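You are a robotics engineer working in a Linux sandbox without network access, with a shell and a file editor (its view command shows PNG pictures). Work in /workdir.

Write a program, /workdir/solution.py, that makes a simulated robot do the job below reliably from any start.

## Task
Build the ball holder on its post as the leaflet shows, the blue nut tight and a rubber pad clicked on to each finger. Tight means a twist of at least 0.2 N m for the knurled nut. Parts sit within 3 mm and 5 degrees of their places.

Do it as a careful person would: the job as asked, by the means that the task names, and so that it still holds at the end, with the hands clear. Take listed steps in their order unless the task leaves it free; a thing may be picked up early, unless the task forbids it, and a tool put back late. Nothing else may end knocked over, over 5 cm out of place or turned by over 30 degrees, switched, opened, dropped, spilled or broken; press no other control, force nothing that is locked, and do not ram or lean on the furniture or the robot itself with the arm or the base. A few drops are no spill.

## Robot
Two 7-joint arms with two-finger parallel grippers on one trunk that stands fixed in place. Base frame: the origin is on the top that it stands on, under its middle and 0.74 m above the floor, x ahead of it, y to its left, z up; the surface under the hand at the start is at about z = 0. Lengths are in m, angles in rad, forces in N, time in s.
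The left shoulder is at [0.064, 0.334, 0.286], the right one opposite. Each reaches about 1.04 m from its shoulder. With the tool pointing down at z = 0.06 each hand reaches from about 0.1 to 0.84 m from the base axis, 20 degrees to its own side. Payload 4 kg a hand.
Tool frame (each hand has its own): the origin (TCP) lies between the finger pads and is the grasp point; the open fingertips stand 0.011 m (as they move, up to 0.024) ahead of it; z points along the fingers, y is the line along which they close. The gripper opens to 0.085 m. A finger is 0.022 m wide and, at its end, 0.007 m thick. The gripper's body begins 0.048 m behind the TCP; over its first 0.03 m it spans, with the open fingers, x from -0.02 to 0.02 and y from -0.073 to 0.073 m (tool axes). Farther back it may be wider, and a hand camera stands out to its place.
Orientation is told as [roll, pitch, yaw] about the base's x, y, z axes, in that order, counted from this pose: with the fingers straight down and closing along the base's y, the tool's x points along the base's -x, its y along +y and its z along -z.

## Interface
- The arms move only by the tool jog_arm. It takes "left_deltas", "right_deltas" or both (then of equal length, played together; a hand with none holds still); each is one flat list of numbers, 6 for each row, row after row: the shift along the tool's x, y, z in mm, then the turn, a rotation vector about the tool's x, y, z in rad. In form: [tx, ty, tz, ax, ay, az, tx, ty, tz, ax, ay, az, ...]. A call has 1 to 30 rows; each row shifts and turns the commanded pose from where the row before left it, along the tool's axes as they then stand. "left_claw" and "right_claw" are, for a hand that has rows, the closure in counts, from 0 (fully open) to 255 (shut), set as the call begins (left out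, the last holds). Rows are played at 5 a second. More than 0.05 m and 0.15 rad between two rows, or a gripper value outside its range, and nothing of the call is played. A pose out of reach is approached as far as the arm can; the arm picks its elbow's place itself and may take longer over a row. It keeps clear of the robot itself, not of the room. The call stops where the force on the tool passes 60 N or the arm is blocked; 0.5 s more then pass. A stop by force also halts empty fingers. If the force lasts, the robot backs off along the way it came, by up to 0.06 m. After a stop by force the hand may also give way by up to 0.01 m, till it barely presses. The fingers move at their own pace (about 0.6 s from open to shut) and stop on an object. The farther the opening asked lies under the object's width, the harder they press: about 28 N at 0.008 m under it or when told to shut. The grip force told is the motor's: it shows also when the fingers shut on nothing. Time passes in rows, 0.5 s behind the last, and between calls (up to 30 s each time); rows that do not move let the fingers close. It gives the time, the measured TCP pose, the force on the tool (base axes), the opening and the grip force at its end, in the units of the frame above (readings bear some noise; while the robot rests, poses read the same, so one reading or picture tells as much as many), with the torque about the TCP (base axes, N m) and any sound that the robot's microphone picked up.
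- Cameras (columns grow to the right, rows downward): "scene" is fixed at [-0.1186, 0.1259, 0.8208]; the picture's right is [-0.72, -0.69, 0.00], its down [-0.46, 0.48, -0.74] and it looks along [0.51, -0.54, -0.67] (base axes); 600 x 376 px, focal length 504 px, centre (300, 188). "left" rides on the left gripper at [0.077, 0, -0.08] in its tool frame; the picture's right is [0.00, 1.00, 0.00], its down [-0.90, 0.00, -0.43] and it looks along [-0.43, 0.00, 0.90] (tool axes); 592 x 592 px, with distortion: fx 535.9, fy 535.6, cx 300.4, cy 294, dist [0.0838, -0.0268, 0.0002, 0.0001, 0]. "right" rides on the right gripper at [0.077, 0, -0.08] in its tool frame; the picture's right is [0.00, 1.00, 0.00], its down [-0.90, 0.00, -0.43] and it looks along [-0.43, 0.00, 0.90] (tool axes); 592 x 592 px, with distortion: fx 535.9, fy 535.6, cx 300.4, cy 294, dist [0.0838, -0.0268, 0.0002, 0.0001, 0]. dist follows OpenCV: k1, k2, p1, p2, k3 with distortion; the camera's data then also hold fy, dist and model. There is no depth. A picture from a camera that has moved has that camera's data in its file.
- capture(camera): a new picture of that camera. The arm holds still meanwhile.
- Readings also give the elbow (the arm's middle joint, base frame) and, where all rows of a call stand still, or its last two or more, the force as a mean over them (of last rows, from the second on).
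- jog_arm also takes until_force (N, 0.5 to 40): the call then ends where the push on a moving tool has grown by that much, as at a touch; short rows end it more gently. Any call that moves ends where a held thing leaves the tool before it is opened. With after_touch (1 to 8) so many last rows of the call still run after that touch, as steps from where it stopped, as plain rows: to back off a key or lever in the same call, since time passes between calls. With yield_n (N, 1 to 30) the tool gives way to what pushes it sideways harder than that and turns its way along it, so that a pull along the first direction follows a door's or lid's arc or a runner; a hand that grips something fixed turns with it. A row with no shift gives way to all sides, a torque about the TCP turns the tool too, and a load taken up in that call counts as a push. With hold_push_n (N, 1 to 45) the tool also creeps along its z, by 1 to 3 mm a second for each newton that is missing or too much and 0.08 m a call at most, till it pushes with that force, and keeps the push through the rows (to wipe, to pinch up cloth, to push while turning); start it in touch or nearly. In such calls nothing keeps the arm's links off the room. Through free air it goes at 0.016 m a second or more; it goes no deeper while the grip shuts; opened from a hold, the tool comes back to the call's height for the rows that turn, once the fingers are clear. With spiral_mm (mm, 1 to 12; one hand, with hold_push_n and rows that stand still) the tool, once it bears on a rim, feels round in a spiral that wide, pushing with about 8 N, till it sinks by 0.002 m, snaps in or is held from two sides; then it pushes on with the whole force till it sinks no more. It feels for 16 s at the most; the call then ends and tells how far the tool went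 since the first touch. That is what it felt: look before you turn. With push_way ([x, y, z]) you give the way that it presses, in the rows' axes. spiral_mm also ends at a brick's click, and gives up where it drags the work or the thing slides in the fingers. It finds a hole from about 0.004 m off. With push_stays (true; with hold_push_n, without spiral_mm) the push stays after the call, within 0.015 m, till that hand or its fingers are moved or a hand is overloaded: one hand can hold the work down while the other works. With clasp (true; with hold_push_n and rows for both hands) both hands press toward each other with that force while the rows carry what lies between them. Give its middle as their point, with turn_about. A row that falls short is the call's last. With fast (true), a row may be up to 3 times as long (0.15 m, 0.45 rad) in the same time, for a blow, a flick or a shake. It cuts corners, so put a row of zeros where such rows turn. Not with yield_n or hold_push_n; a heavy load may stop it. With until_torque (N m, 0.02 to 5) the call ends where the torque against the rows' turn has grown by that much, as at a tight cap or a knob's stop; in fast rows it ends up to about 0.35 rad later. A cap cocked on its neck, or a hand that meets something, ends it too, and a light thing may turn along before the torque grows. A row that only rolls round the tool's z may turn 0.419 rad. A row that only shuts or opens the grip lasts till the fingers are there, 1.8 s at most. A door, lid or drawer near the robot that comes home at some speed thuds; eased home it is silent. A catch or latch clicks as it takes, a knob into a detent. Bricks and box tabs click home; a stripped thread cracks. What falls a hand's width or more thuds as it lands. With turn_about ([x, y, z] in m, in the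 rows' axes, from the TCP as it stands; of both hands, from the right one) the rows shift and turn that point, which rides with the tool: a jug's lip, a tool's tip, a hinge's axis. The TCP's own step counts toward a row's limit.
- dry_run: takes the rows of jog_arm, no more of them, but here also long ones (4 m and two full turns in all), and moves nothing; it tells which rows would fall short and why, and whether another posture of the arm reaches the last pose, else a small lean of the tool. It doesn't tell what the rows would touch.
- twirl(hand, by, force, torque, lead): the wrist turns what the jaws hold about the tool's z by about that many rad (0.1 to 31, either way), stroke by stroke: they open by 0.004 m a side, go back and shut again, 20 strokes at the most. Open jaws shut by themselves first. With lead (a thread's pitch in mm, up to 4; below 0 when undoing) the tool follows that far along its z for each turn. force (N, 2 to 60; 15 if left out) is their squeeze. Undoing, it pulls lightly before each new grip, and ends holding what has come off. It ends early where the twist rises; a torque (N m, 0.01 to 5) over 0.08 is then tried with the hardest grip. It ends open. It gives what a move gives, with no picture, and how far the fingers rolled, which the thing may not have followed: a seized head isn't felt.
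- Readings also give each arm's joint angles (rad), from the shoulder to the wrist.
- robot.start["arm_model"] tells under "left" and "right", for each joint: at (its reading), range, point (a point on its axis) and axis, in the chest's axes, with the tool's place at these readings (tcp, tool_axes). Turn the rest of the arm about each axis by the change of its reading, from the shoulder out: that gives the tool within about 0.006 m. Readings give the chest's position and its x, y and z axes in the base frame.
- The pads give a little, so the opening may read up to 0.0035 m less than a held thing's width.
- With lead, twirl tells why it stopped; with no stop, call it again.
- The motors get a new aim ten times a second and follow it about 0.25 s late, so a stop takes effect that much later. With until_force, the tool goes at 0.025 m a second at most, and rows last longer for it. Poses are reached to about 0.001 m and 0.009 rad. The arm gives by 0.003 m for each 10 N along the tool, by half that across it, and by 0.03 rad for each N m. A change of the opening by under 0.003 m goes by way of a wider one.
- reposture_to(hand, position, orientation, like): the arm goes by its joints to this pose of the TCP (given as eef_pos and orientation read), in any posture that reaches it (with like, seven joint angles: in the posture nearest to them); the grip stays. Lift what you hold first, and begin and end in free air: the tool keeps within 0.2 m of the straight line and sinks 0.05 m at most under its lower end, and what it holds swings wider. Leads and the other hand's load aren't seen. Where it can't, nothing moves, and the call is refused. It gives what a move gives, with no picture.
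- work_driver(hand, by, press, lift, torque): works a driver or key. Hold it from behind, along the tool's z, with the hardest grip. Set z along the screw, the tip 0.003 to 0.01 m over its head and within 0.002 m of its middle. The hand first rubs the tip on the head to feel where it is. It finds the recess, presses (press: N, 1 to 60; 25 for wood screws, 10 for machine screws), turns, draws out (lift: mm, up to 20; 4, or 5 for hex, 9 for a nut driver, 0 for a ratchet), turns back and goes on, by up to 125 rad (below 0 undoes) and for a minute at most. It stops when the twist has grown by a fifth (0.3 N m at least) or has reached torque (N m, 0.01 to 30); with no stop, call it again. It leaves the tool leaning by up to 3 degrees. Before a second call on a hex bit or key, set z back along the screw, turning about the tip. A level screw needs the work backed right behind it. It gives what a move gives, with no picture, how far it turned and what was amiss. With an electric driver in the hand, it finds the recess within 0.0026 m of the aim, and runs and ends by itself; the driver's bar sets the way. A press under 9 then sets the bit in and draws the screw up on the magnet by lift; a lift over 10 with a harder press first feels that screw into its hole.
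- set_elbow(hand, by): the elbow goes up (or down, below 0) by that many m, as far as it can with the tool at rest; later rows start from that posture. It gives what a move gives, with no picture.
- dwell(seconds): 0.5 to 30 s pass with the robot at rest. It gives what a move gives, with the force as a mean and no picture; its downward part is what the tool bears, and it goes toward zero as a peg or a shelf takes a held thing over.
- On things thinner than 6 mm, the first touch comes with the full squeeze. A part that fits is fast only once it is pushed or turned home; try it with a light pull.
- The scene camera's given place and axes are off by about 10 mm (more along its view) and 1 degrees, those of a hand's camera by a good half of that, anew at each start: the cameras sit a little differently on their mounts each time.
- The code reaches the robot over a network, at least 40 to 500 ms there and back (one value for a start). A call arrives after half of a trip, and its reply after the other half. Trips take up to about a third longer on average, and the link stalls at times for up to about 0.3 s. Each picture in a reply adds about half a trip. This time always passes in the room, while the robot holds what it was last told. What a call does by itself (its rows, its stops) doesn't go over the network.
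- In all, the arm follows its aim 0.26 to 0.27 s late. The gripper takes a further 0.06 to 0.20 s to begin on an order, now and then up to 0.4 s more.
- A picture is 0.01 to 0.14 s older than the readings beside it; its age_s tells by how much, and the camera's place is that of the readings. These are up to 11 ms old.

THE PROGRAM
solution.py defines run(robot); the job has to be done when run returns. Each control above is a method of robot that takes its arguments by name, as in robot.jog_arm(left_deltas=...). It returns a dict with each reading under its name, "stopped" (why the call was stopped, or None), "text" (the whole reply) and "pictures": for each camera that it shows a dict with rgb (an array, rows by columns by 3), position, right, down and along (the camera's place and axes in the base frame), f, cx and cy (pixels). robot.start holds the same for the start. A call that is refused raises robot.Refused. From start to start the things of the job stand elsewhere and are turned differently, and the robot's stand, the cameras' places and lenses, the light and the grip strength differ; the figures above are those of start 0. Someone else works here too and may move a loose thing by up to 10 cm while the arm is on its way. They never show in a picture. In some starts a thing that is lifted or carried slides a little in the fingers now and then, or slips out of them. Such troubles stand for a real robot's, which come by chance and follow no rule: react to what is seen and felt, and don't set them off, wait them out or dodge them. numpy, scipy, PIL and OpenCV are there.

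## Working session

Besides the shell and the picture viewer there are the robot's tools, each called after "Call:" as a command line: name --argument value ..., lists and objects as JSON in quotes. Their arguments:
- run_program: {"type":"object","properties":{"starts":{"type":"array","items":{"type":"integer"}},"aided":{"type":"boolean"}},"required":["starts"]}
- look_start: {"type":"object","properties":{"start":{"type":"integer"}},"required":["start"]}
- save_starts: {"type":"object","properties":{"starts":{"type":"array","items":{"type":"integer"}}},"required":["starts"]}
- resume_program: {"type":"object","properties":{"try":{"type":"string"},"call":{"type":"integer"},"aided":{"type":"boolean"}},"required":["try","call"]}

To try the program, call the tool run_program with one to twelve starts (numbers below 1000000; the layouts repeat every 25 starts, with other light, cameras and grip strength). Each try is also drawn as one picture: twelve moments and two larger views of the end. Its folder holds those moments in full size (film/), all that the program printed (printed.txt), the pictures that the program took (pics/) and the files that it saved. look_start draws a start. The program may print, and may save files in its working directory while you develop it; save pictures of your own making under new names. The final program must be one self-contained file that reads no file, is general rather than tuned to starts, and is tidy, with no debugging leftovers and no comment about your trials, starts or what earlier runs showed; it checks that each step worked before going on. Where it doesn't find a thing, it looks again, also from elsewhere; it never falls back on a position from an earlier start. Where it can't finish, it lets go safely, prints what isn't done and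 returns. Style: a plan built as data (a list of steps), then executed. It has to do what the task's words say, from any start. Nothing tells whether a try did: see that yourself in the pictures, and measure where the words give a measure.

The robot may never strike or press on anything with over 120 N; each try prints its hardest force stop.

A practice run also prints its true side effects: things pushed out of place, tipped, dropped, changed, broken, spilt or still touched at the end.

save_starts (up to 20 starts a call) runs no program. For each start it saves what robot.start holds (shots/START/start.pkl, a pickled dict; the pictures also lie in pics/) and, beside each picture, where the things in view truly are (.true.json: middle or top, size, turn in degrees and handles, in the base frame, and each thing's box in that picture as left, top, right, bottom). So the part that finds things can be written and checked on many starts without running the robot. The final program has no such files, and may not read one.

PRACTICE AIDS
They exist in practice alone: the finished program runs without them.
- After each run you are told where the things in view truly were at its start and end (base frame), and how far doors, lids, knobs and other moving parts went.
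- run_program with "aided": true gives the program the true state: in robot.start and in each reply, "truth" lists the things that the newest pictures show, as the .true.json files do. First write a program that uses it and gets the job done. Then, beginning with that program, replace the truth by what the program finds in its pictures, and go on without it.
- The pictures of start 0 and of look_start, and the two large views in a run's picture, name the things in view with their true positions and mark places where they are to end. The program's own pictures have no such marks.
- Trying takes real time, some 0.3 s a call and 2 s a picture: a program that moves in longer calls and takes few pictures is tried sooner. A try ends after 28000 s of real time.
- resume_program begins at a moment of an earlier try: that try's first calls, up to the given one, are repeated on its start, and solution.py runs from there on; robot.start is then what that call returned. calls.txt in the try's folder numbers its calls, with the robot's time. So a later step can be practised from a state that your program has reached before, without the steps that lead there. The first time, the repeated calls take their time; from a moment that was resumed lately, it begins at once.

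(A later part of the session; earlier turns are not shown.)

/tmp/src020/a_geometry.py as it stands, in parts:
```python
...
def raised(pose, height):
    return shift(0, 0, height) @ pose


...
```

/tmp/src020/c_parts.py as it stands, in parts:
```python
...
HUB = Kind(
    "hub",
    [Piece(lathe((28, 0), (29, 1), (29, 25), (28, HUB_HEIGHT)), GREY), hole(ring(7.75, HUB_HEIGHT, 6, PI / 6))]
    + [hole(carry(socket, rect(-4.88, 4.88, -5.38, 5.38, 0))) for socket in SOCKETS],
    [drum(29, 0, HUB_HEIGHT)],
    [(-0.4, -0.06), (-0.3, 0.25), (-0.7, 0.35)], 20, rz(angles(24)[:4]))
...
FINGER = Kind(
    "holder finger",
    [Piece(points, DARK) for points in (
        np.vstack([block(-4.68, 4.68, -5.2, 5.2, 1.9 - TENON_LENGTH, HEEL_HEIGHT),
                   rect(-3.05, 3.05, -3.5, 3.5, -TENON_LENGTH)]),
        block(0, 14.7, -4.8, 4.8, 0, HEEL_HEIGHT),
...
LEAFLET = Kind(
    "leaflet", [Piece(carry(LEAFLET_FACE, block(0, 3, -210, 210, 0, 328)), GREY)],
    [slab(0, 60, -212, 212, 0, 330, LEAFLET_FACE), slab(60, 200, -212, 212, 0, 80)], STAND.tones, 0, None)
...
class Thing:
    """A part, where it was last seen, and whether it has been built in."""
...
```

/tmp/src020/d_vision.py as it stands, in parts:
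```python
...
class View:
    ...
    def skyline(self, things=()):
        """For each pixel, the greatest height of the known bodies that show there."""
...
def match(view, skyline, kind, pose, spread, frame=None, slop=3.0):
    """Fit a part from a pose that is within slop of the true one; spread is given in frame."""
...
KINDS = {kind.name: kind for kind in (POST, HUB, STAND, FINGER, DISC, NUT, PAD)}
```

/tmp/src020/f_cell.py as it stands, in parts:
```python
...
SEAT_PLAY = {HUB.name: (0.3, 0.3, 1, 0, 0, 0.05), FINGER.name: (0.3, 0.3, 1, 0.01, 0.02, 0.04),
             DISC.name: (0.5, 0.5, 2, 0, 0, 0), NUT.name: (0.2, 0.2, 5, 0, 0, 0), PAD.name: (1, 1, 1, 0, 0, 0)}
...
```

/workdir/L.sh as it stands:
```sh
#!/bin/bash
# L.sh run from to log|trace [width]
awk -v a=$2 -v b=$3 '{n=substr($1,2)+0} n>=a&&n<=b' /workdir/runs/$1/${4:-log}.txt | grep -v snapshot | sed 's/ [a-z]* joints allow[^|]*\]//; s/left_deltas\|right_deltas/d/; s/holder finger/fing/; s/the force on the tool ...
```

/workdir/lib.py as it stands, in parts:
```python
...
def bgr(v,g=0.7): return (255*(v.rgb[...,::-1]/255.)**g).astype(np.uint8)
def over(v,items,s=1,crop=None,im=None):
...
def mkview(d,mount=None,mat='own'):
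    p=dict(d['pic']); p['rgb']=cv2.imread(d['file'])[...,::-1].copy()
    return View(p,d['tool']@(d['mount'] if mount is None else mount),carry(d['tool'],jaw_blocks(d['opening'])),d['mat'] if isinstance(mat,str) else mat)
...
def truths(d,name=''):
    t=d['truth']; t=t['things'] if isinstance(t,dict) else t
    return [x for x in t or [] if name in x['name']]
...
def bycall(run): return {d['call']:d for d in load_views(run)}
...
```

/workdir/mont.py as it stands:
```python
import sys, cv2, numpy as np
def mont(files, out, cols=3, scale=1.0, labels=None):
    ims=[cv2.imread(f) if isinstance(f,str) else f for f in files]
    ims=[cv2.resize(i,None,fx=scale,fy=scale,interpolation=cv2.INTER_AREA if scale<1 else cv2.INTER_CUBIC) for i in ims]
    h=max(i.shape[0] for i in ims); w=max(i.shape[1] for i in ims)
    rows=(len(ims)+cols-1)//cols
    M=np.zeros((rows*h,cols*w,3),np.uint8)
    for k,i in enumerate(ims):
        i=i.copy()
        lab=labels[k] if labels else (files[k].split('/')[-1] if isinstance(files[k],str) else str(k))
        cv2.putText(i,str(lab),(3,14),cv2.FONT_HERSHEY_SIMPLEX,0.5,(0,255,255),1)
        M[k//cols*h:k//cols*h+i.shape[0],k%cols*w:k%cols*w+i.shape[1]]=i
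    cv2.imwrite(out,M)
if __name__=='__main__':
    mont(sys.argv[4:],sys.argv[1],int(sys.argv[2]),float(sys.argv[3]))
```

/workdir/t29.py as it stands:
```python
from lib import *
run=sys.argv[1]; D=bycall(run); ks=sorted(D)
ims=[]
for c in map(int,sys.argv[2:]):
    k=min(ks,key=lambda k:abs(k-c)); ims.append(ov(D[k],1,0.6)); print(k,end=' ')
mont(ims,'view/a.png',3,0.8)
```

```bash
cd /workdir; rm -f view/*; cat > t31.py <<'EOF'
from lib import *
ims=[]
for run,c in (('0',284),('2',362),('21',246),('21',326),('21',403),('21',472),('4',256),('5',389),('6',329),('6',381)):
    D=bycall('020_start'+run); k=min(k for k in D if k>c); d=D[k]; v=mkview(d)
    things=[Thing(KINDS.get(n,LEAFLET),p,f) for n,p,f in d['things']]
    hub=[t for t in things if t.kind is HUB][0]
    sk=v.skyline([t for t in things if t.kind is FINGER and t.is_fitted])
    out=[]
    for h in (0,43):
        m=match(v,sk,HUB,raised(hub.pose,h),SEAT_PLAY['hub'],raised(hub.pose,h)); out+=[m.support,m.seen]
    print(run,k,np.array(out),[round(x['centre'][2]*1000) for x in truths(d,'hub')])
    ims.append(over(v,[(HUB,hub.pose)],1,im=bgr(v,0.6)))
mont(ims,'view/a.png',4,0.6)
EOF
python t31.py
```

```text
0 287 [0.42 0.12 0.19 0.24] [47]
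2 365 [0.4  0.08 0.18 0.27] [47]
21 249 [0.33 0.07 0.06 0.24] [47]
21 329 [0.29 0.15 0.   0.25] [47]
21 406 [0.47 0.1  0.04 0.22] [47]
21 475 [0.56 0.54 0.12 0.87] [47]
4 259 [0.63 0.76 0.08 0.88] [47]
5 392 [0.   0.06 0.12 0.23] [47]
6 332 [0.09 0.22 0.64 0.26] [90]
6 384 [0.32 0.2  0.03 0.26] [47]
```

View /workdir/view/a.png

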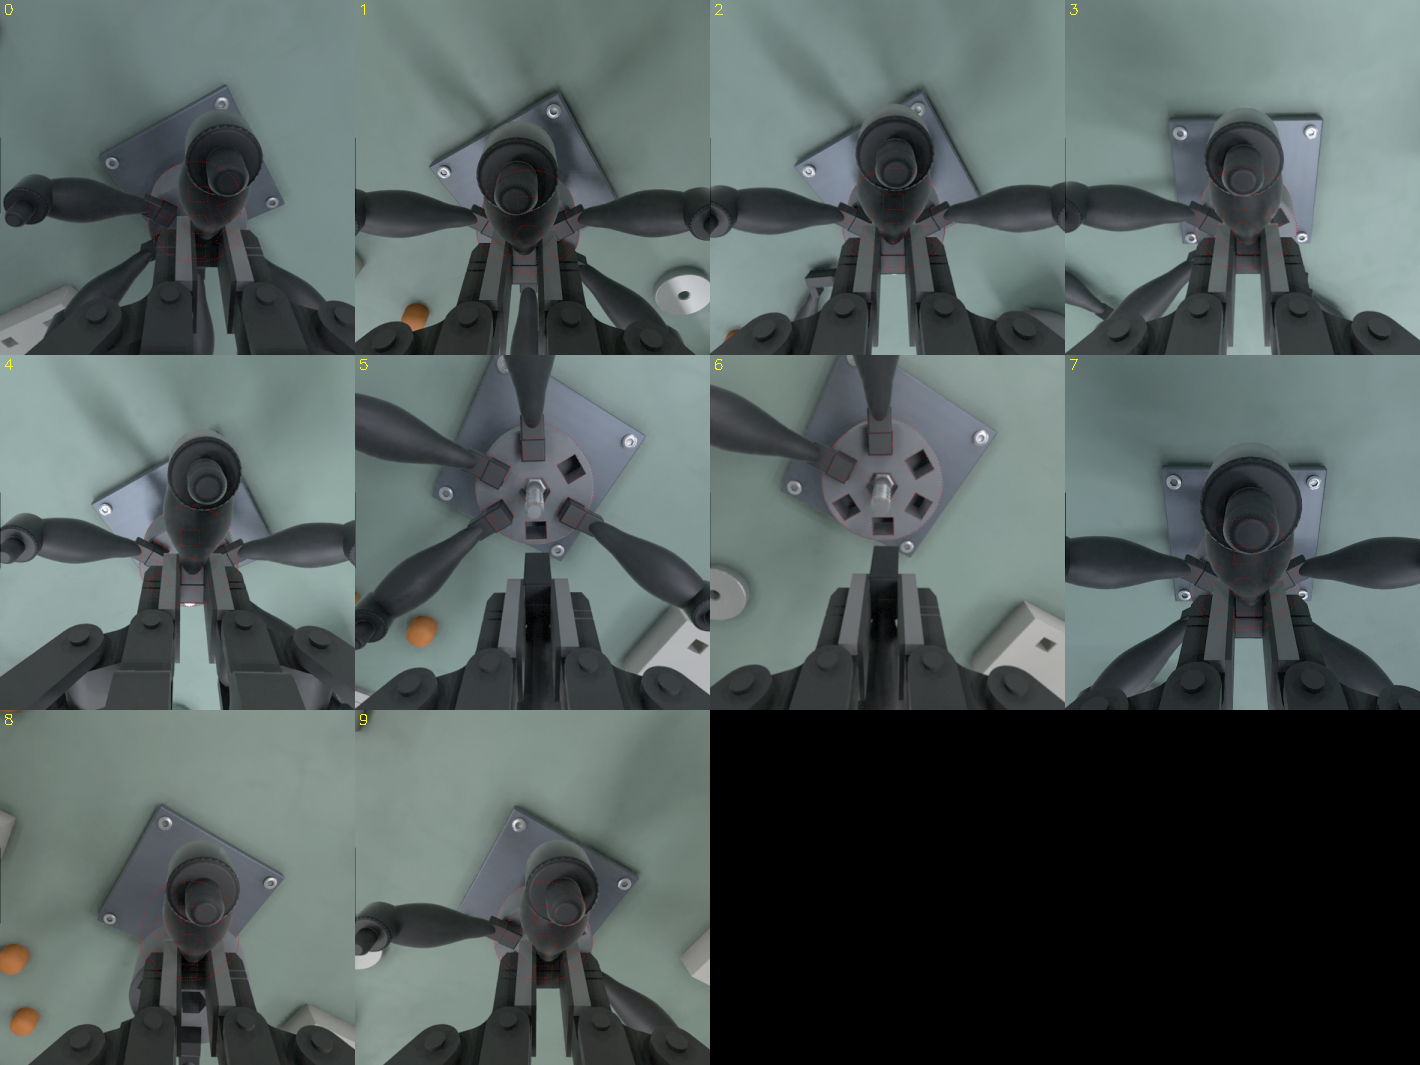

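```bash
cd /workdir; echo S0; ./L.sh 020_start0 385 470 log 190; echo S2; ./L.sh 020_start2 360 380 log 190;  ./L.sh 020_start2 420 445 log 190; echo S4; ./L.sh 020_start4 398 420 log 190;./L.sh 020_start4 535 560 log 190
```

```text
S0
[386 784] grasp knurled nut 28.20 [-0.5 0.6 -0.1]
[389 786] hold knurled nut (0.87, 0.86) 0.83 [ 0. 0. 0. -0. 0. 0.] E[ 0.1 0.4 -0.1 0. -1.5]
[390 790] carry 3 1.43 [-0.53 0.19 0.01 2.21 0. 0.73 -2.34]
[392 791] hold knurled nut (0.82, 0.79) 0.83 [-0. -0. 0. -0. -0. -0.] E[-0.2 0.2 -0.4 0. -1.9]
[395 798] touch -3.10
[396 800] seat -0.20 False
[397 822] twirl the grip shut on nothing [ 321.8 -483.4 114.7]
[399 825] confirm knurled nut 0.03 0.98 [-0.03 -0. -6.21 0. 0. 0. ] E[ -7.1 -0.1 -44.2 0. -69. ]
[402 830] confirm knurled nut 0.14 1.00 [ -0.05 -0.04 -13.31 0. 0. 0. ] E[ 4.9 -96.2 69.7 0. 0. ]
[405 833] confirm knurled nut 0.00 1.00 [0. 0.01 3.17 0. 0. 0. ] E[ 4.9 -96.1 86.2 0. 0. ]
[405 833] SETBACK screw the nut tight Setback('the knurled nut does not sit in its place')
[413 847] new knurled nut [ 309.72 -383.56 6. ] 0.99 0.93 0
[416 856] take knurled nut right [ 309.85 -383.92 6. ] 214.19 [ 0.16 -0.35 0. 0. 0. -0.01] 7.10 124 E[-0.1 0.1 -0.5 0. 0. ]
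[420 865] grasp knurled nut 28.00 [-0.6 1. 0.3]
[423 868] hold knurled nut (0.41, 0.71) 0.90 [-1.44 0.49 -0.23 -0.09 9.75 -0.67] E[-0. -0. -1.6 0. 10.1]
[424 870] carry 8 4.07 [ 0.15 0.69 0.04 1.79 0.32 0.9 -2.45]
[426 872] hold knurled nut (0.69, 0.67) 0.90 [-0. 0. -0. 0. 0. -0.] E[-0.1 0.8 -1.4 0. -9.8]
[428 877] relay knurled nut [ 464.33 -360.7 5.74] -0.26
[435 888] take knurled nut right [ 465.45 -360.35 6. ] 209.05 [-0.38 -1.02 0. 0. 0. 0.07] 1.51 2 E[-0.6 -0.3 -0.5 0. 0. ]
[438 895] grasp knurled nut 28.10 [ 0.4 0. -0.6]
[441 898] hold knurled nut (0.80, 0.82) 0.81 [-0. -0. -0. 0. -0. -0.] E[-0.2 -0.6 -0.4 0. -2.5]
[443 902] carry 22 0.98 [-0.55 0.2 -0.02 2.2 0. 0.74 -2.6 ]
[445 903] hold knurled nut (0.86, 0.89) 0.81 [-0. 0. 0. 0. 0. -0.] E[-0.3 -0. -0.7 0. -1.7]
[447 910] touch -2.70
[448 974] twirl None [ 314.8 -480.1 111.3]
[450 977] confirm knurled nut 0.94 1.00 [-0.22 0.31 -1.99 0. 0. -0. ] E[-0.2 0.3 0. 0. 0. ]
[455 1048] twirl None [ 314.8 -479.8 106. ]
[457 1050] confirm knurled nut 0.92 1.00 [-0.26 0.44 -0.1 0. 0. -0. ] E[-0.1 0.4 -0.1 0. 0. ]
[462 1128] twirl the twist at the wrist rose to the torque asked for [ 314.6 -480.1 102.8]
[464 1130] confirm knurled nut 0.94 1.00 [-0.42 -0.03 0.43 0. 0. -0. ] E[-0.5 0.1 0.6 0. 0. ]
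[468 1135] confirm fing 0.82 0.95 [-0.19 0.08 -0.05 0.23 -0.48 0.03] E[-0.1 -0.5 1.2 0.6 1.2]
[469 1135] confirm fing 0.83 0.96 [-0.31 -0.16 -0.92 -0.04 -1.3 -0.25] E[0.5 0.5 0.9 0.2 1.4]
[470 1135] confirm fing 0.85 0.95 [-0.18 -0.17 0.45 0.02 -1.16 -0.33] E[ 0.6 -0.6 0.7 0.5 1.3]
S2
[362 787] grasp fing 10.10 [0.1 0.1 0.8]
[365 790] hold fing (0.39, 0.68) 0.46 [ 2.74 0.09 -6.27 0.01 6.57 -0.06] E[ 1.7 -0.9 8. -0.3 2.5]
[365 790] SETBACK put the six fingers in the hub OutOfReach('no way to reach it')
[367 796] carry 269 1.03 [1.25 1.13 0.36 1.15 0.4 1.4 0.2 ]
[369 796] hold fing (0.61, 0.86) 0.55 [-4.13 0.49 2.78 0.03 -7.37 -0.51] E[-0.5 -1.3 0.8 0.7 0.6]
[371 802] relay fing [464.2 -40.98 14.34] -1.15
[378 824] take fing left [474.33 107.36 10.6 ] 222.65 [-0.32 -0.05 -0.06 0.01 0. 0.01] 9.42 63 E[ 0. -0.2 -0.1 0.3 0.4]
[422 946] take fing right [461.84 -40.76 10.6 ] 161.52 [-0.01 0.59 -0.25 -0.02 0. -0.02] 17.32 36 E[ 0.3 0.5 0.2 -0.7 -0.8]
[426 984] grasp fing 21.10 [0.3 0.5 0.4]
[429 986] hold fing (0.78, 0.85, 0.80) 0.87 [ 0.27 -0.24 0.04 -0.2 0.01 0.3 ] E[-0.3 0.1 0.7 -0.1 -1.2]
[430 990] SETBACK put the six fingers in the hub Dropped('the part left the fingers')
[435 999] new fing [510.23 -78.57 10.6 ] 0.93 1.00 0
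[438 1004] take fing right [509.93 -78.57 10.6 ] 228.37 [-0.72 4. 1.28 0.1 0.03 -0.04] 11.28 33 E[-0.8 -0.7 -0. 0. -0.1]
[442 1012] grasp fing 20.30 [-0.6 0.6 -0.1]
[445 1014] hold fing (0.94, 0.99, 0.99) 0.76 [ 0.62 0.18 -0.84 0.15 0.14 -0.07] E[ 0.6 -1.1 0.5 -0.3 0.3]
S4
[401 769] grasp clamp disc 46.10 [-0.8 0. 0. ]
[404 771] hold clamp disc (0.69, 0.74) 0.84 [ 0. 0. 0. -0. 0. -0.] E[-0.8 0.1 0.3 0. 0.2]
[405 774] SETBACK put the disc on the fingers' heels Dropped('the part left the fingers')
[410 781] new clamp disc [449.82 2.49 3.5 ] 0.95 1.00 0
[413 787] take clamp disc left [449.27 2.23 3.5 ] 198.15 [-0.55 -0.26 0. 0. 0. -0.07] -1.10 76 E[-0.7 0.2 0. 0. 0. ]
[417 796] grasp clamp disc 46.10 [-0.7 0.6 0.6]
[420 798] hold clamp disc (0.76, 0.78) 0.83 [ 0. 0. -0. 0. -0. 0.] E[-0.3 -0.3 0.1 0. 0.1]
[538 1248] grasp rubber pad 0.00 [ 0.4 -0.2 0.7]
[539 1250] SETBACK click a pad on to each finger Setback('the jaws did not close on the rubber pad')
[544 1258] new rubber pad [ 338.21 -100.4 5. ] 1.00 1.00 1
[544 1258] take rubber pad left [ 338.21 -100.4 5. ] 194.73 [60.05 52.94 0. 0. 0. -0.02] 1.82 12 E[ 0.2 -0.4 -0.3 0. 0. ]
[548 1264] take rubber pad left [ 337.63 -100.63 5. ] 201.12 [-0.6 -0.16 0. 0. 0. 0.11] 4.71 9 E[-0.4 -0.6 -0.3 0. 0. ]
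[548 1264] SETBACK click a pad on to each finger OutOfReach('no way to reach it')
[553 1273] take rubber pad left [ 338.28 -100.42 5. ] 197.97 [0.68 0.05 0. 0. 0. 0.06] 0.14 59 E[ 0.3 -0.4 -0.3 0. 0. ]
[557 1281] grasp rubber pad 20.30 [ 0.4 0.5 -0.8]
[560 1284] hold rubber pad (0.89, 1.00) 0.63 [ 0. 0. -0. -0. -0. -0.] E[ 1.3 0. -0.6 0. 0.6]
```

```bash
cd /workdir; ./L.sh 020_start0 391 398 trace 330; rm -f view/*; python t29.py 020_start0 389 392 399 402 423 426;  ./L.sh 020_start0 392 392 trace 30
```

```text
[391 790.9] jog_arm {'d': [0.0, 0.0, 0.0, 0.0, 0.0, 0.0, 1]} -> [ 314.8 -479.7 157. ] w28.2 F[0.08, -0.12, -0.19] M[-0.02, 0.0, 0.0]
[392 790.9] capture {'camera': 'right'}
[393 794.1] jog_arm {'d': [0.19, -0.27, 37.1, -0.0, -0.0, -0.0, 3], 'until_force': 5.0} -> [ 314.1 -480.1 118.7] w28.2 F[0.2, -0.5, -0.4] M[0.0, 0.0, 0.04]
[394 795.3] jog_arm {'d': [-0.45, -0.11, -0.72, -0.0, -0.0, -0.0, 2], 'until_force': 5.0} -> [ 314.7 -481.1 119.5] w28.2 F[0.1, -0.6, 0.3] M[-0.01, -0.01, 0.0]
[395 798.5] jog_arm {'d': [0.08, -0.0, 8.0, -0.0, 0.0, -0.0, 14], 'until_force': 2.5} -> [ 314.8 -480.4 113.8] w28.2 F[-0.3, 0.1, -1.0] M[0.04, -0.03, -0.03] | stopped in row 12 (right hand): FORCE
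[396 800.0] jog_arm {'d': [0.06, -0.0, 6.4, -0.0, 0.0, -0.0, 7], 'until_force': 3} -> [ 315.4 -479.9 114.2] w28.2 F[-0.7, 0.0, 0.8] M[0.0, 0.04, -0.03] | stopped in row 3 (right hand): FORCE
[397 822.5] twirl {'by': 20, 'torque': 0.35, 'lead': 1.25} -> [ 321.8 -483.4 114.7] w16.9 F[1.73, -0.87, 0.56] M[-0.01, -0.03, -0.04] fingers rolled: 1.92 | strokes: 2 | stopped: the grip shut on nothing
[398 825.2] jog_arm {'d': [-0.0, -0.0, -40.0, -0.0, -0.0, 0.0, 3], 'until_force': 5.0} -> [ 320.5 -483. 153.9] w16.9 F[0.9, 0.1, -0.2] M[0.02, 0.01, 0.01]
389 392 399 402 423 426 [392 790.9] capture {'camera':
```

View /workdir/view/a.png

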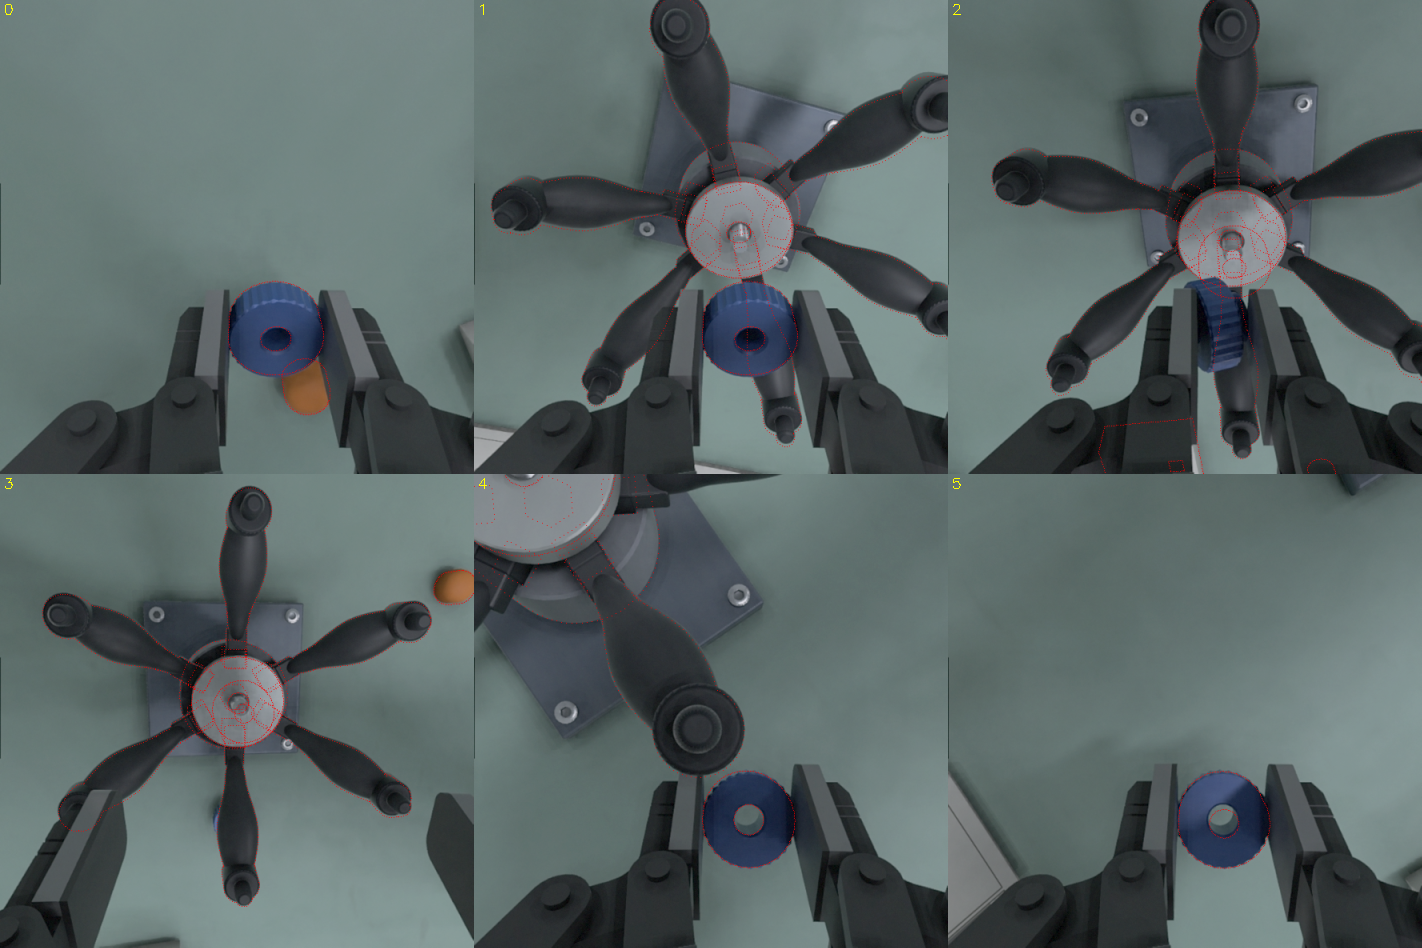

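```bash
cd /workdir
echo S21; ./L.sh 020_start21 120 140 log 190; ./L.sh 020_start21 126 134 trace 250;  ./L.sh 020_start21 262 290 log 190; ./L.sh 020_start21 385 400 log 190; ./L.sh 020_start21 391 396 trace 230; ./L.sh 020_start21 472 490 log 190; ./L.sh 020_start4 256 272 log 190; echo S5; ./L.sh 020_start5 300 315 log 190; ./L.sh 020_start5 305 313 trace 330
```

```text
S21
[121 251] hold rubber pad (0.88, 0.88) 0.58 [ 0. -0. 0. 0. -0. 0.] E[-0.3 0.5 -0.4 0. 0.3]
[123 257] relay rubber pad [335.06 -99.32 4.59] -0.41
[130 269] take hub left [396.8 193.24 10. ] 207.26 [-1.06 -0.36 0. 0. 0. 0. ] 1.95 11 E[ -0.2 -0.8 0. 179.9 0. ]
[132 274] SETBACK put the hub on the post Setback("the hand met something: stopped in row 2 (left hand): FORCE
[137 281] new hub [367.35 251.62 10. ] 0.92 1.00 1
[137 281] take hub left [367.35 251.62 10. ] 219.99 [ 8.17 64.87 -0. 0. 0. -0.16] 1.03 11 E[ -0.7 0.6 0. 179.7 0. ]
[140 286] take hub left [367.44 251.33 10. ] 206.43 [-0.04 -0.3 0. 0. 0. 0. ] 3.66 10 E[ -0.6 0.3 0. 179.7 0. ]
[126 263.3] jog_arm {'d': [0.0, 0.0, -40.0, -0.0, -0.0, -0.0, 3], 'until_force': 5.0, 'left_claw': 0} -> [372.1 -79.3 97.5] w85.1 F[-0.4, 0.1, -1.4] M[0.04, 0.01, -0.01]
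[127 263.3] capture {'camera': 'left'}
[128 268.2] reposture_to {'position': [0.397, 0.194, 0.108], 'orientation': [0.0, 0.0, -2.811]} -> [397. 194.4 108.8] w85.1 F[0.4, 0.8, 0.4] M[-0.04, 0.01, 0.0] dq0.02 
[129 269.2] jog_arm {'d': [0.0, 0.0, 0.0, 0.0, 0.0, 0.0, 1], 'left_claw': 0} -> [397.2 194.1 108.6] w85.1 F[0.02, 0.07, 0.22] M[0.0, -0.01, -0.02]
[130 269.2] capture {'camera': 'left'}
[131 271.8] jog_arm {'d': [-0.66, 0.59, 30.19, 0.0, -0.0, 0.0, 3], 'left_claw': 45} -> [396.2 192.1 78.2] w70.5 F[-0.2, 0.0, 0.1] M[0.02, 0.02, 0.01]
[132 274.4] jog_arm {'d': [1.01, -0.7, 49.79, -0.0, 0.0, 0.0, 3], 'until_force': 5.0} -> [398. 193.5 41.8] w70.5 F[0.6, -0.5, 2.1] M[0.02, 0.0, 0.02] | stopped in row 2 (left hand): FORCE
[133 275.6] jog_arm {'d': [0.0, 0.0, 0.0, 0.0, 0.0, 0.0, 1], 'left_claw': 32} -> [397.9 193.5 41.7] w74.4 F[0.16, 0.22, 0.04] M[-0.02, -0.01, 0.01]
[134 278.2] jog_arm {'d': [-0.0, 0.0, -40.0, 0.0, -0.0, -0.0, 3], 'until_force': 5.0} -> [398.8 194.8 80.5] w74.4 F[0.6, 0.2, -0.2] M[-0.01, 0.01, -0.01]
[264 555] touch -5.75
[265 557] seat 11.55 False
[266 575] spiral [-1.37 1.01 11.61 0.32 0.07 -1.05] False 
[269 578] hold fing (0.48, 0.46, 0.46) 0.58 [ 0. 0. 0. -0. 0. -0.] E[ -2.2 -1. -0.9 -1. -10.8]
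[271 584] touch -6.49
[272 586] seat 11.71 False
[273 603] spiral [ 2.3 0.15 11.06 0.26 0.52 -0.07] False 
[276 606] hold fing (0.50, 0.60) 0.60 [ 0.47 -0.38 -1.17 0.03 0.06 0.07] E[ -1.9 -1.4 -0.7 -1. -10.6]
[279 613] touch -6.21
[280 614] seat 12.68 False
[281 632] spiral [-2.11 2.04 12.57 -0.11 0.86 -0.08] False 
[284 634] hold fing (0.52, 0.53) 0.58 [ 0. -0. -0. 0. -0. 0.] E[ -2.9 -1.8 -0.7 -1.1 -11.3]
[284 634] SETBACK put the six fingers in the hub Setback('the fing does not go in')
[287 645] carry 31 2.97 [ 1.05 1.05 0.32 1.39 0.07 1.57 -0.23]
[289 646] hold fing (0.24, 0.95) 0.65 [ -2.57 0.24 -6.06 -0.1 -16.16 -0.52] E[ 1.2 -1.5 0.2 -0.9 -0.5]
[386 853] hold fing (0.91, 0.88, 0.88) 0.37 [ 0. 0. -0. -0. 0. -0.] E[ 0.8 0.2 -0. 1.5 0.3]
[389 858] confirm fing 0.65 0.76 [-0.07 -0.34 0.15 0.5 0.04 -4.76] E[-1. -0.1 0. -2.7 -0.1]
[395 876] SETBACK put the six fingers in the hub Setback("the hand met something: stopped in row 4 (right hand): FORCE
[391 867.0] reposture_to {'position': [0.215, -0.094, 0.214], 'orientation': [-0.564, -0.294, -2.045]} -> [214.6 -93.5 213.5] w30.8 F[0.2, -0.2, -0.9] M[0.01, 0.0, -0.02] dq0.04 
[392 869.7] reposture_to {'position': [0.215, -0.011, 0.166], 'orientation': [-0.0, 0.031, -1.569]} -> [215.2 -10.9 165.9] w30.8 F[-0.3, 0.4, -0.6] M[0.0, -0.03, 0.02] dq0.07 
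[393 871.3] jog_arm {'d': [0.0, 0.0, 0.0, 0.0, 0.0, 0.0, 1], 'right_claw': 0} -> [215.5 -11.1 166. ] w85.3 F[-0.08, -0.08, 0.07] M[0.01, -0.02, 0.0]
[394 872.8] jog_arm {'d': [-0.13, -0.34, 30.22, -0.0, 0.0, -0.0, 3], 'right_claw': 212} -> [214.9 -11.4 136.3] w14.8 F[0.8, -0.7, 0.3] M[0.03, 0.01, 0.02]
[395 875.9] jog_arm {'d': [1.11, 0.22, 50.54, -0.0, 0.0, 0.0, 4], 'until_force': 5.0} -> [215.1 -6.5 89.7] w14.8 F[-0.3, -0.5, 0.9] M[-0.01, -0.03, 0.0] | stopped in row 4 (right hand): FORCE
[396 877.1] jog_arm {'d': [0.0, 0.0, 0.0, 0.0, 0.0, 0.0, 1], 'right_claw': 199} -> [215.2 -6.5 89.8] w18.4 F[-0.45, -0.23, 0.33] M[0.02, 0.01, -0.05]
[472 1110] grasp fing 10.30 [-0.5 0.7 0.1]
[475 1113] hold unseen 0.09
[477 1122] carry 0 4.26 [ 1.11 0.3 -0.04 2.16 0.01 0.68 -0.64]
[479 1122] hold unseen 0.09
[479 1122] skew 1.00 hub E[ 0.1 -0.2 0. 179.1 0. ]
[482 1130] touch -4.80
[483 1134] seat 0.30 False
[485 1135] hold unseen 0.03
[488 1140] confirm fing 0.87 0.69 [-0.28 -0.03 0.34 0.34 -1.97 0.41] E[ 0.8 -0.3 0.4 -0.5 -1.6]
[256 490] grasp fing 10.90 [-1. 2.1 0.7]
[259 492] hold unseen 0.16
[261 496] carry 0 2.82 [0.84 0.4 0. 1.98 0. 0.76 0.73]
[263 497] hold unseen 0.16
[263 497] skew 1.00 hub E[-0.1 -0.2 0. -0.7 -1. ]
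[266 504] touch -4.69
[267 508] seat 0.41 False
[269 509] hold unseen 0.03
[272 513] confirm fing 0.85 0.77 [-0.31 0.15 0.39 0.4 -1.04 -0.39] E[-0.2 -0.7 -0.1 -0. -1.1]
S5
[302 565] hold fing (0.16, 0.68, 0.77) 0.44 [-0.04 0.04 -2.74 0.34 9.73 -4.39] E[ 3.8 -0.2 0.4 -2.4 1.9]
[305 571] touch -0.60
[306 584] spiral [ 1.03 4.18 6.02 -0.7 1.75 -0.44] False and): it sank and bears again, or is held from two sides; the com
[309 586] hold fing (0.10, 0.18, 0.31, 0.25) 0.26 [ 7.09 6.27 1.95 -0.04 32.57 0.2 ] E[ 9.9 2.6 -8.9 -23.3 13.5]
[310 589] SETBACK put the six fingers in the hub Setback('the hand met something: stopped in row 4 (right hand): the arm was blocked (hand on something outside); the commanded pose is now th
[313 598] carry 4 1.28 [ 0.61 0.55 0. 2.18 0.04 0.81 -0.71]
[315 598] hold fing (0.15, 0.25, 0.25, 0.23) 0.87 [-1.85 -0.01 -3.02 0.02 -4.51 0.17] E[ 8.6 -5.7 4.5 0.5 12.7]
[305 570.6] jog_arm {'d': [4.06, 6.26, 2.89, -0.0, 0.0, 0.0, 14], 'until_force': 2.5} -> [333.7 -42.9 108.2] w20.5 F[0.3, -0.3, 0.1] M[0.05, 0.04, 0.02] | stopped in row 11 (right hand): FORCE
[306 583.9] jog_arm {'d': [0.0, 0.0, 0.0, 0.0, 0.0, 0.0, 3], 'hold_push_n': 5, 'push_way': [0.508, 0.783, 0.36], 'spiral_mm': 4} -> [337.6 -45.2 94. ] w20.5 F[0.18, -0.33, 4.19] M[0.04, -0.02, 0.02] | the right tool went since the first touch: [0.0037, -0.0023, -0.0142] | stopped in row 3 (right hand): it sank and bears again, o
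[307 585.7] jog_arm {'d': [-10.16, -16.97, -7.27, 0.0, -0.0, -0.0, 6], 'until_force': 20} -> [337.6 -45. 115. ] w20.5 F[-0.4, -0.1, -1.6] M[-0.06, -0.03, -0.01]
[308 586.5] jog_arm {'d': [0.0, 0.0, 0.0, 0.0, 0.0, 0.0, 1]} -> [337.5 -45. 114.7] w20.5 F[0.06, -0.13, -1.5] M[-0.11, -0.03, -0.01]
[309 586.5] capture {'camera': 'right'}
[310 588.8] jog_arm {'d': [7.79, -5.81, -0.29, -0.04, -0.6, 0.02, 8], 'until_force': 5.0} -> [340.5 -40.3 119.2] w20.5 F[0.8, -0.3, -0.3] M[0.03, -0.02, 0.0] right hand out of reach, approached as far as the arm can: row 4 (row 4: joint 6 at its end (1 is at the shoulder); short by 0.001 m and 0.07 rad) | | the right forearm lea
[311 590.8] jog_arm {'d': [-16.44, -24.0, -7.34, -0.0, 0.0, 0.0, 7], 'until_force': 20} -> [340.9 -39.9 148.6] w20.5 F[-0.2, -0.3, 0.9] M[0.01, 0.0, 0.01] | stops so far: 1
[312 594.9] reposture_to {'position': [0.264, -0.152, 0.182], 'orientation': [0.194, -0.574, -3.055]} -> [ 263.2 -151.7 182.3] w20.5 F[-0.1, -0.6, -0.5] M[-0.02, -0.02, -0.03] dq0.01 stops so far: 1
[313 597.5] reposture_to {'position': [0.249, -0.208, 0.071], 'orientation': [0.285, -0.29, 3.029]} -> [ 248.8 -208.3 71. ] w20.5 F[0.4, -0.7, -0.5] M[0.03, 0.0, 0.03] dq0.01 stops so far: 1
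```

```bash
cd /workdir; ./L.sh 020_start21 244 263 log 190;  ./L.sh 020_start5 280 302 log 190; ./L.sh 020_start5 315 330 log 190; ./L.sh 020_start5 298 305 trace 200; rm -f view/*; python t29.py 020_start5 287 302 309 315 322 ; mv view/a.png view/b.png;  python t29.py 020_start21 249 255 261 269 284 289
```

```text
[246 507] grasp fing 10.20 [-0.1 0.5 0.1]
[249 510] hold fing (0.42, 0.62) 0.50 [-0.06 -0.07 -0.93 0.02 1.8 0.44] E[-1. 0.4 1.9 -0.2 -2.7]
[251 518] carry 2 4.09 [ 0.92 0.38 -0.38 2.06 0.25 0.75 1.16]
[253 519] hold fing (0.48, 0.46, 0.52) 0.61 [ 4.9 0.11 6.03 -0.01 7.9 0.21] E[-2.3 -0.7 -1.2 -0.2 5. ]
[253 519] skew -1.00 hub E[ 0.1 -0.2 0. -179.9 0. ]
[256 527] touch -5.32
[257 528] seat 11.78 False
[258 546] spiral [-1.36 -0.5 11.59 0.04 -0.16 0.37] False 
[261 549] hold fing (0.52, 0.54) 0.58 [-0. -0. 0. -0. -0. -0.] E[ -1.5 -0.9 -0.9 -1. -10.8]
[282 518] take fing right [ 503.61 -333.91 10.6 ] 198.32 [ 0.41 -0.91 2.12 0.01 0.01 0.02] 11.29 34 E[0.6 0.5 0.1 0.2 0.6]
[285 524] grasp fing 20.50 [0. 0. 0.8]
[288 526] hold fing (0.63, 0.92, 0.94) 0.74 [-0.03 0.62 -0.51 2.19 0.25 1.76] E[ 0.7 0.6 -0.4 -0.1 -0.5]
[289 526] REFUSED reposture_to right [ 0.52 0.33 0.03 1.96 -1.44 0.12 1.2 ] from None it found no way there; nothing moved
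[293 539] carry 1 3.06 [ 0.15 1.06 -0.35 1.38 -0.43 1.61 0.5 ]
[295 540] hold fing (0.72, 0.81, 0.81) 0.52 [ 0.56 0.11 -0.08 -0.05 -0.24 0.52] E[ 0. 0.6 -0.6 2.1 -0.4]
[295 540] skew 0.22 hub E[ 0. -0.2 0. 120.9 0. ]
[298 546] touch -0.87
[299 563] spiral [-3.94 3.11 13.57 -0.37 0.05 -2.02] False 
[302 565] hold fing (0.16, 0.68, 0.77) 0.44 [-0.04 0.04 -2.74 0.34 9.73 -4.39] E[ 3.8 -0.2 0.4 -2.4 1.9]
[315 598] hold fing (0.15, 0.25, 0.25, 0.23) 0.87 [-1.85 -0.01 -3.02 0.02 -4.51 0.17] E[ 8.6 -5.7 4.5 0.5 12.7]
[317 604] relay fing [ 245.32 -220.05 8.88] -1.76
[325 627] take fing right [186.96 145.81 10.6 ] 209.68 [-0.21 -0.53 -0.08 -0. 0.01 0.01] 9.17 63 E[-0.5 -0.3 -0.1 -0.3 0.3]
[328 639] grasp fing 20.20 [0.1 0. 0.3]
[298 545.6] jog_arm {'d': [2.95, 6.56, 3.49, 0.0, -0.0, 0.0, 14], 'until_force': 2.5} -> [334.9 -47.2 110. ] w20.5 F[-0.6, 0.3, 1.3] M[0.07, 0.01, 0.02] | stopped in row 10 (right hand): FORCE
[299 562.8] jog_arm {'d': [0.0, 0.0, 0.0, 0.0, 0.0, 0.0, 3], 'hold_push_n': 5, 'push_way': [0.368, 0.822, 0.435], 'spiral_mm': 4} -> [336.3 -43. 105.2] w20.5 F[-0.5, -0.64, 4.74] M[0.07, 0.18, 0.14] |
[300 564.2] jog_arm {'d': [-5.07, -11.14, -5.77, -0.0, -0.0, -0.0, 4], 'until_force': 20} -> [338.1 -42.6 117.4] w20.5 F[-0.5, 1.1, -0.3] M[0.02, -0.02, -0.01]
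[301 565.0] jog_arm {'d': [0.0, 0.0, 0.0, 0.0, 0.0, 0.0, 1]} -> [338. -42.6 117.1] w20.5 F[0.24, 0.28, -0.56] M[-0.02, -0.01, 0.01]
[302 565.0] capture {'camera': 'right'}
[303 566.8] jog_arm {'d': [-0.29, 3.8, 6.06, -0.02, -0.21, 0.06, 4], 'until_force': 5.0} -> [333.1 -43.3 111. ] w20.5 F[0.8, -0.4, -0.1] M[0.02, 0.03, 0.02]
[304 567.8] jog_arm {'d': [-0.04, -0.32, -0.28, -0.0, -0.0, 0.0, 2], 'until_force': 5.0} -> [333.3 -43.2 112.5] w20.5 F[0.4, 0.2, -0.6] M[-0.01, 0.0, 0.01]
[305 570.6] jog_arm {'d': [4.06, 6.26, 2.89, -0.0, 0.0, 0.0, 14], 'until_force': 2.5} -> [333.7 -42.9 108.2] w20.5 F[0.3, -0.3, 0.1] M[0.05, 0.04, 0.02] | stopped in row 11 (right hand): FORCE
288 302 309 315 321 249 253 261 269 284 289 
```

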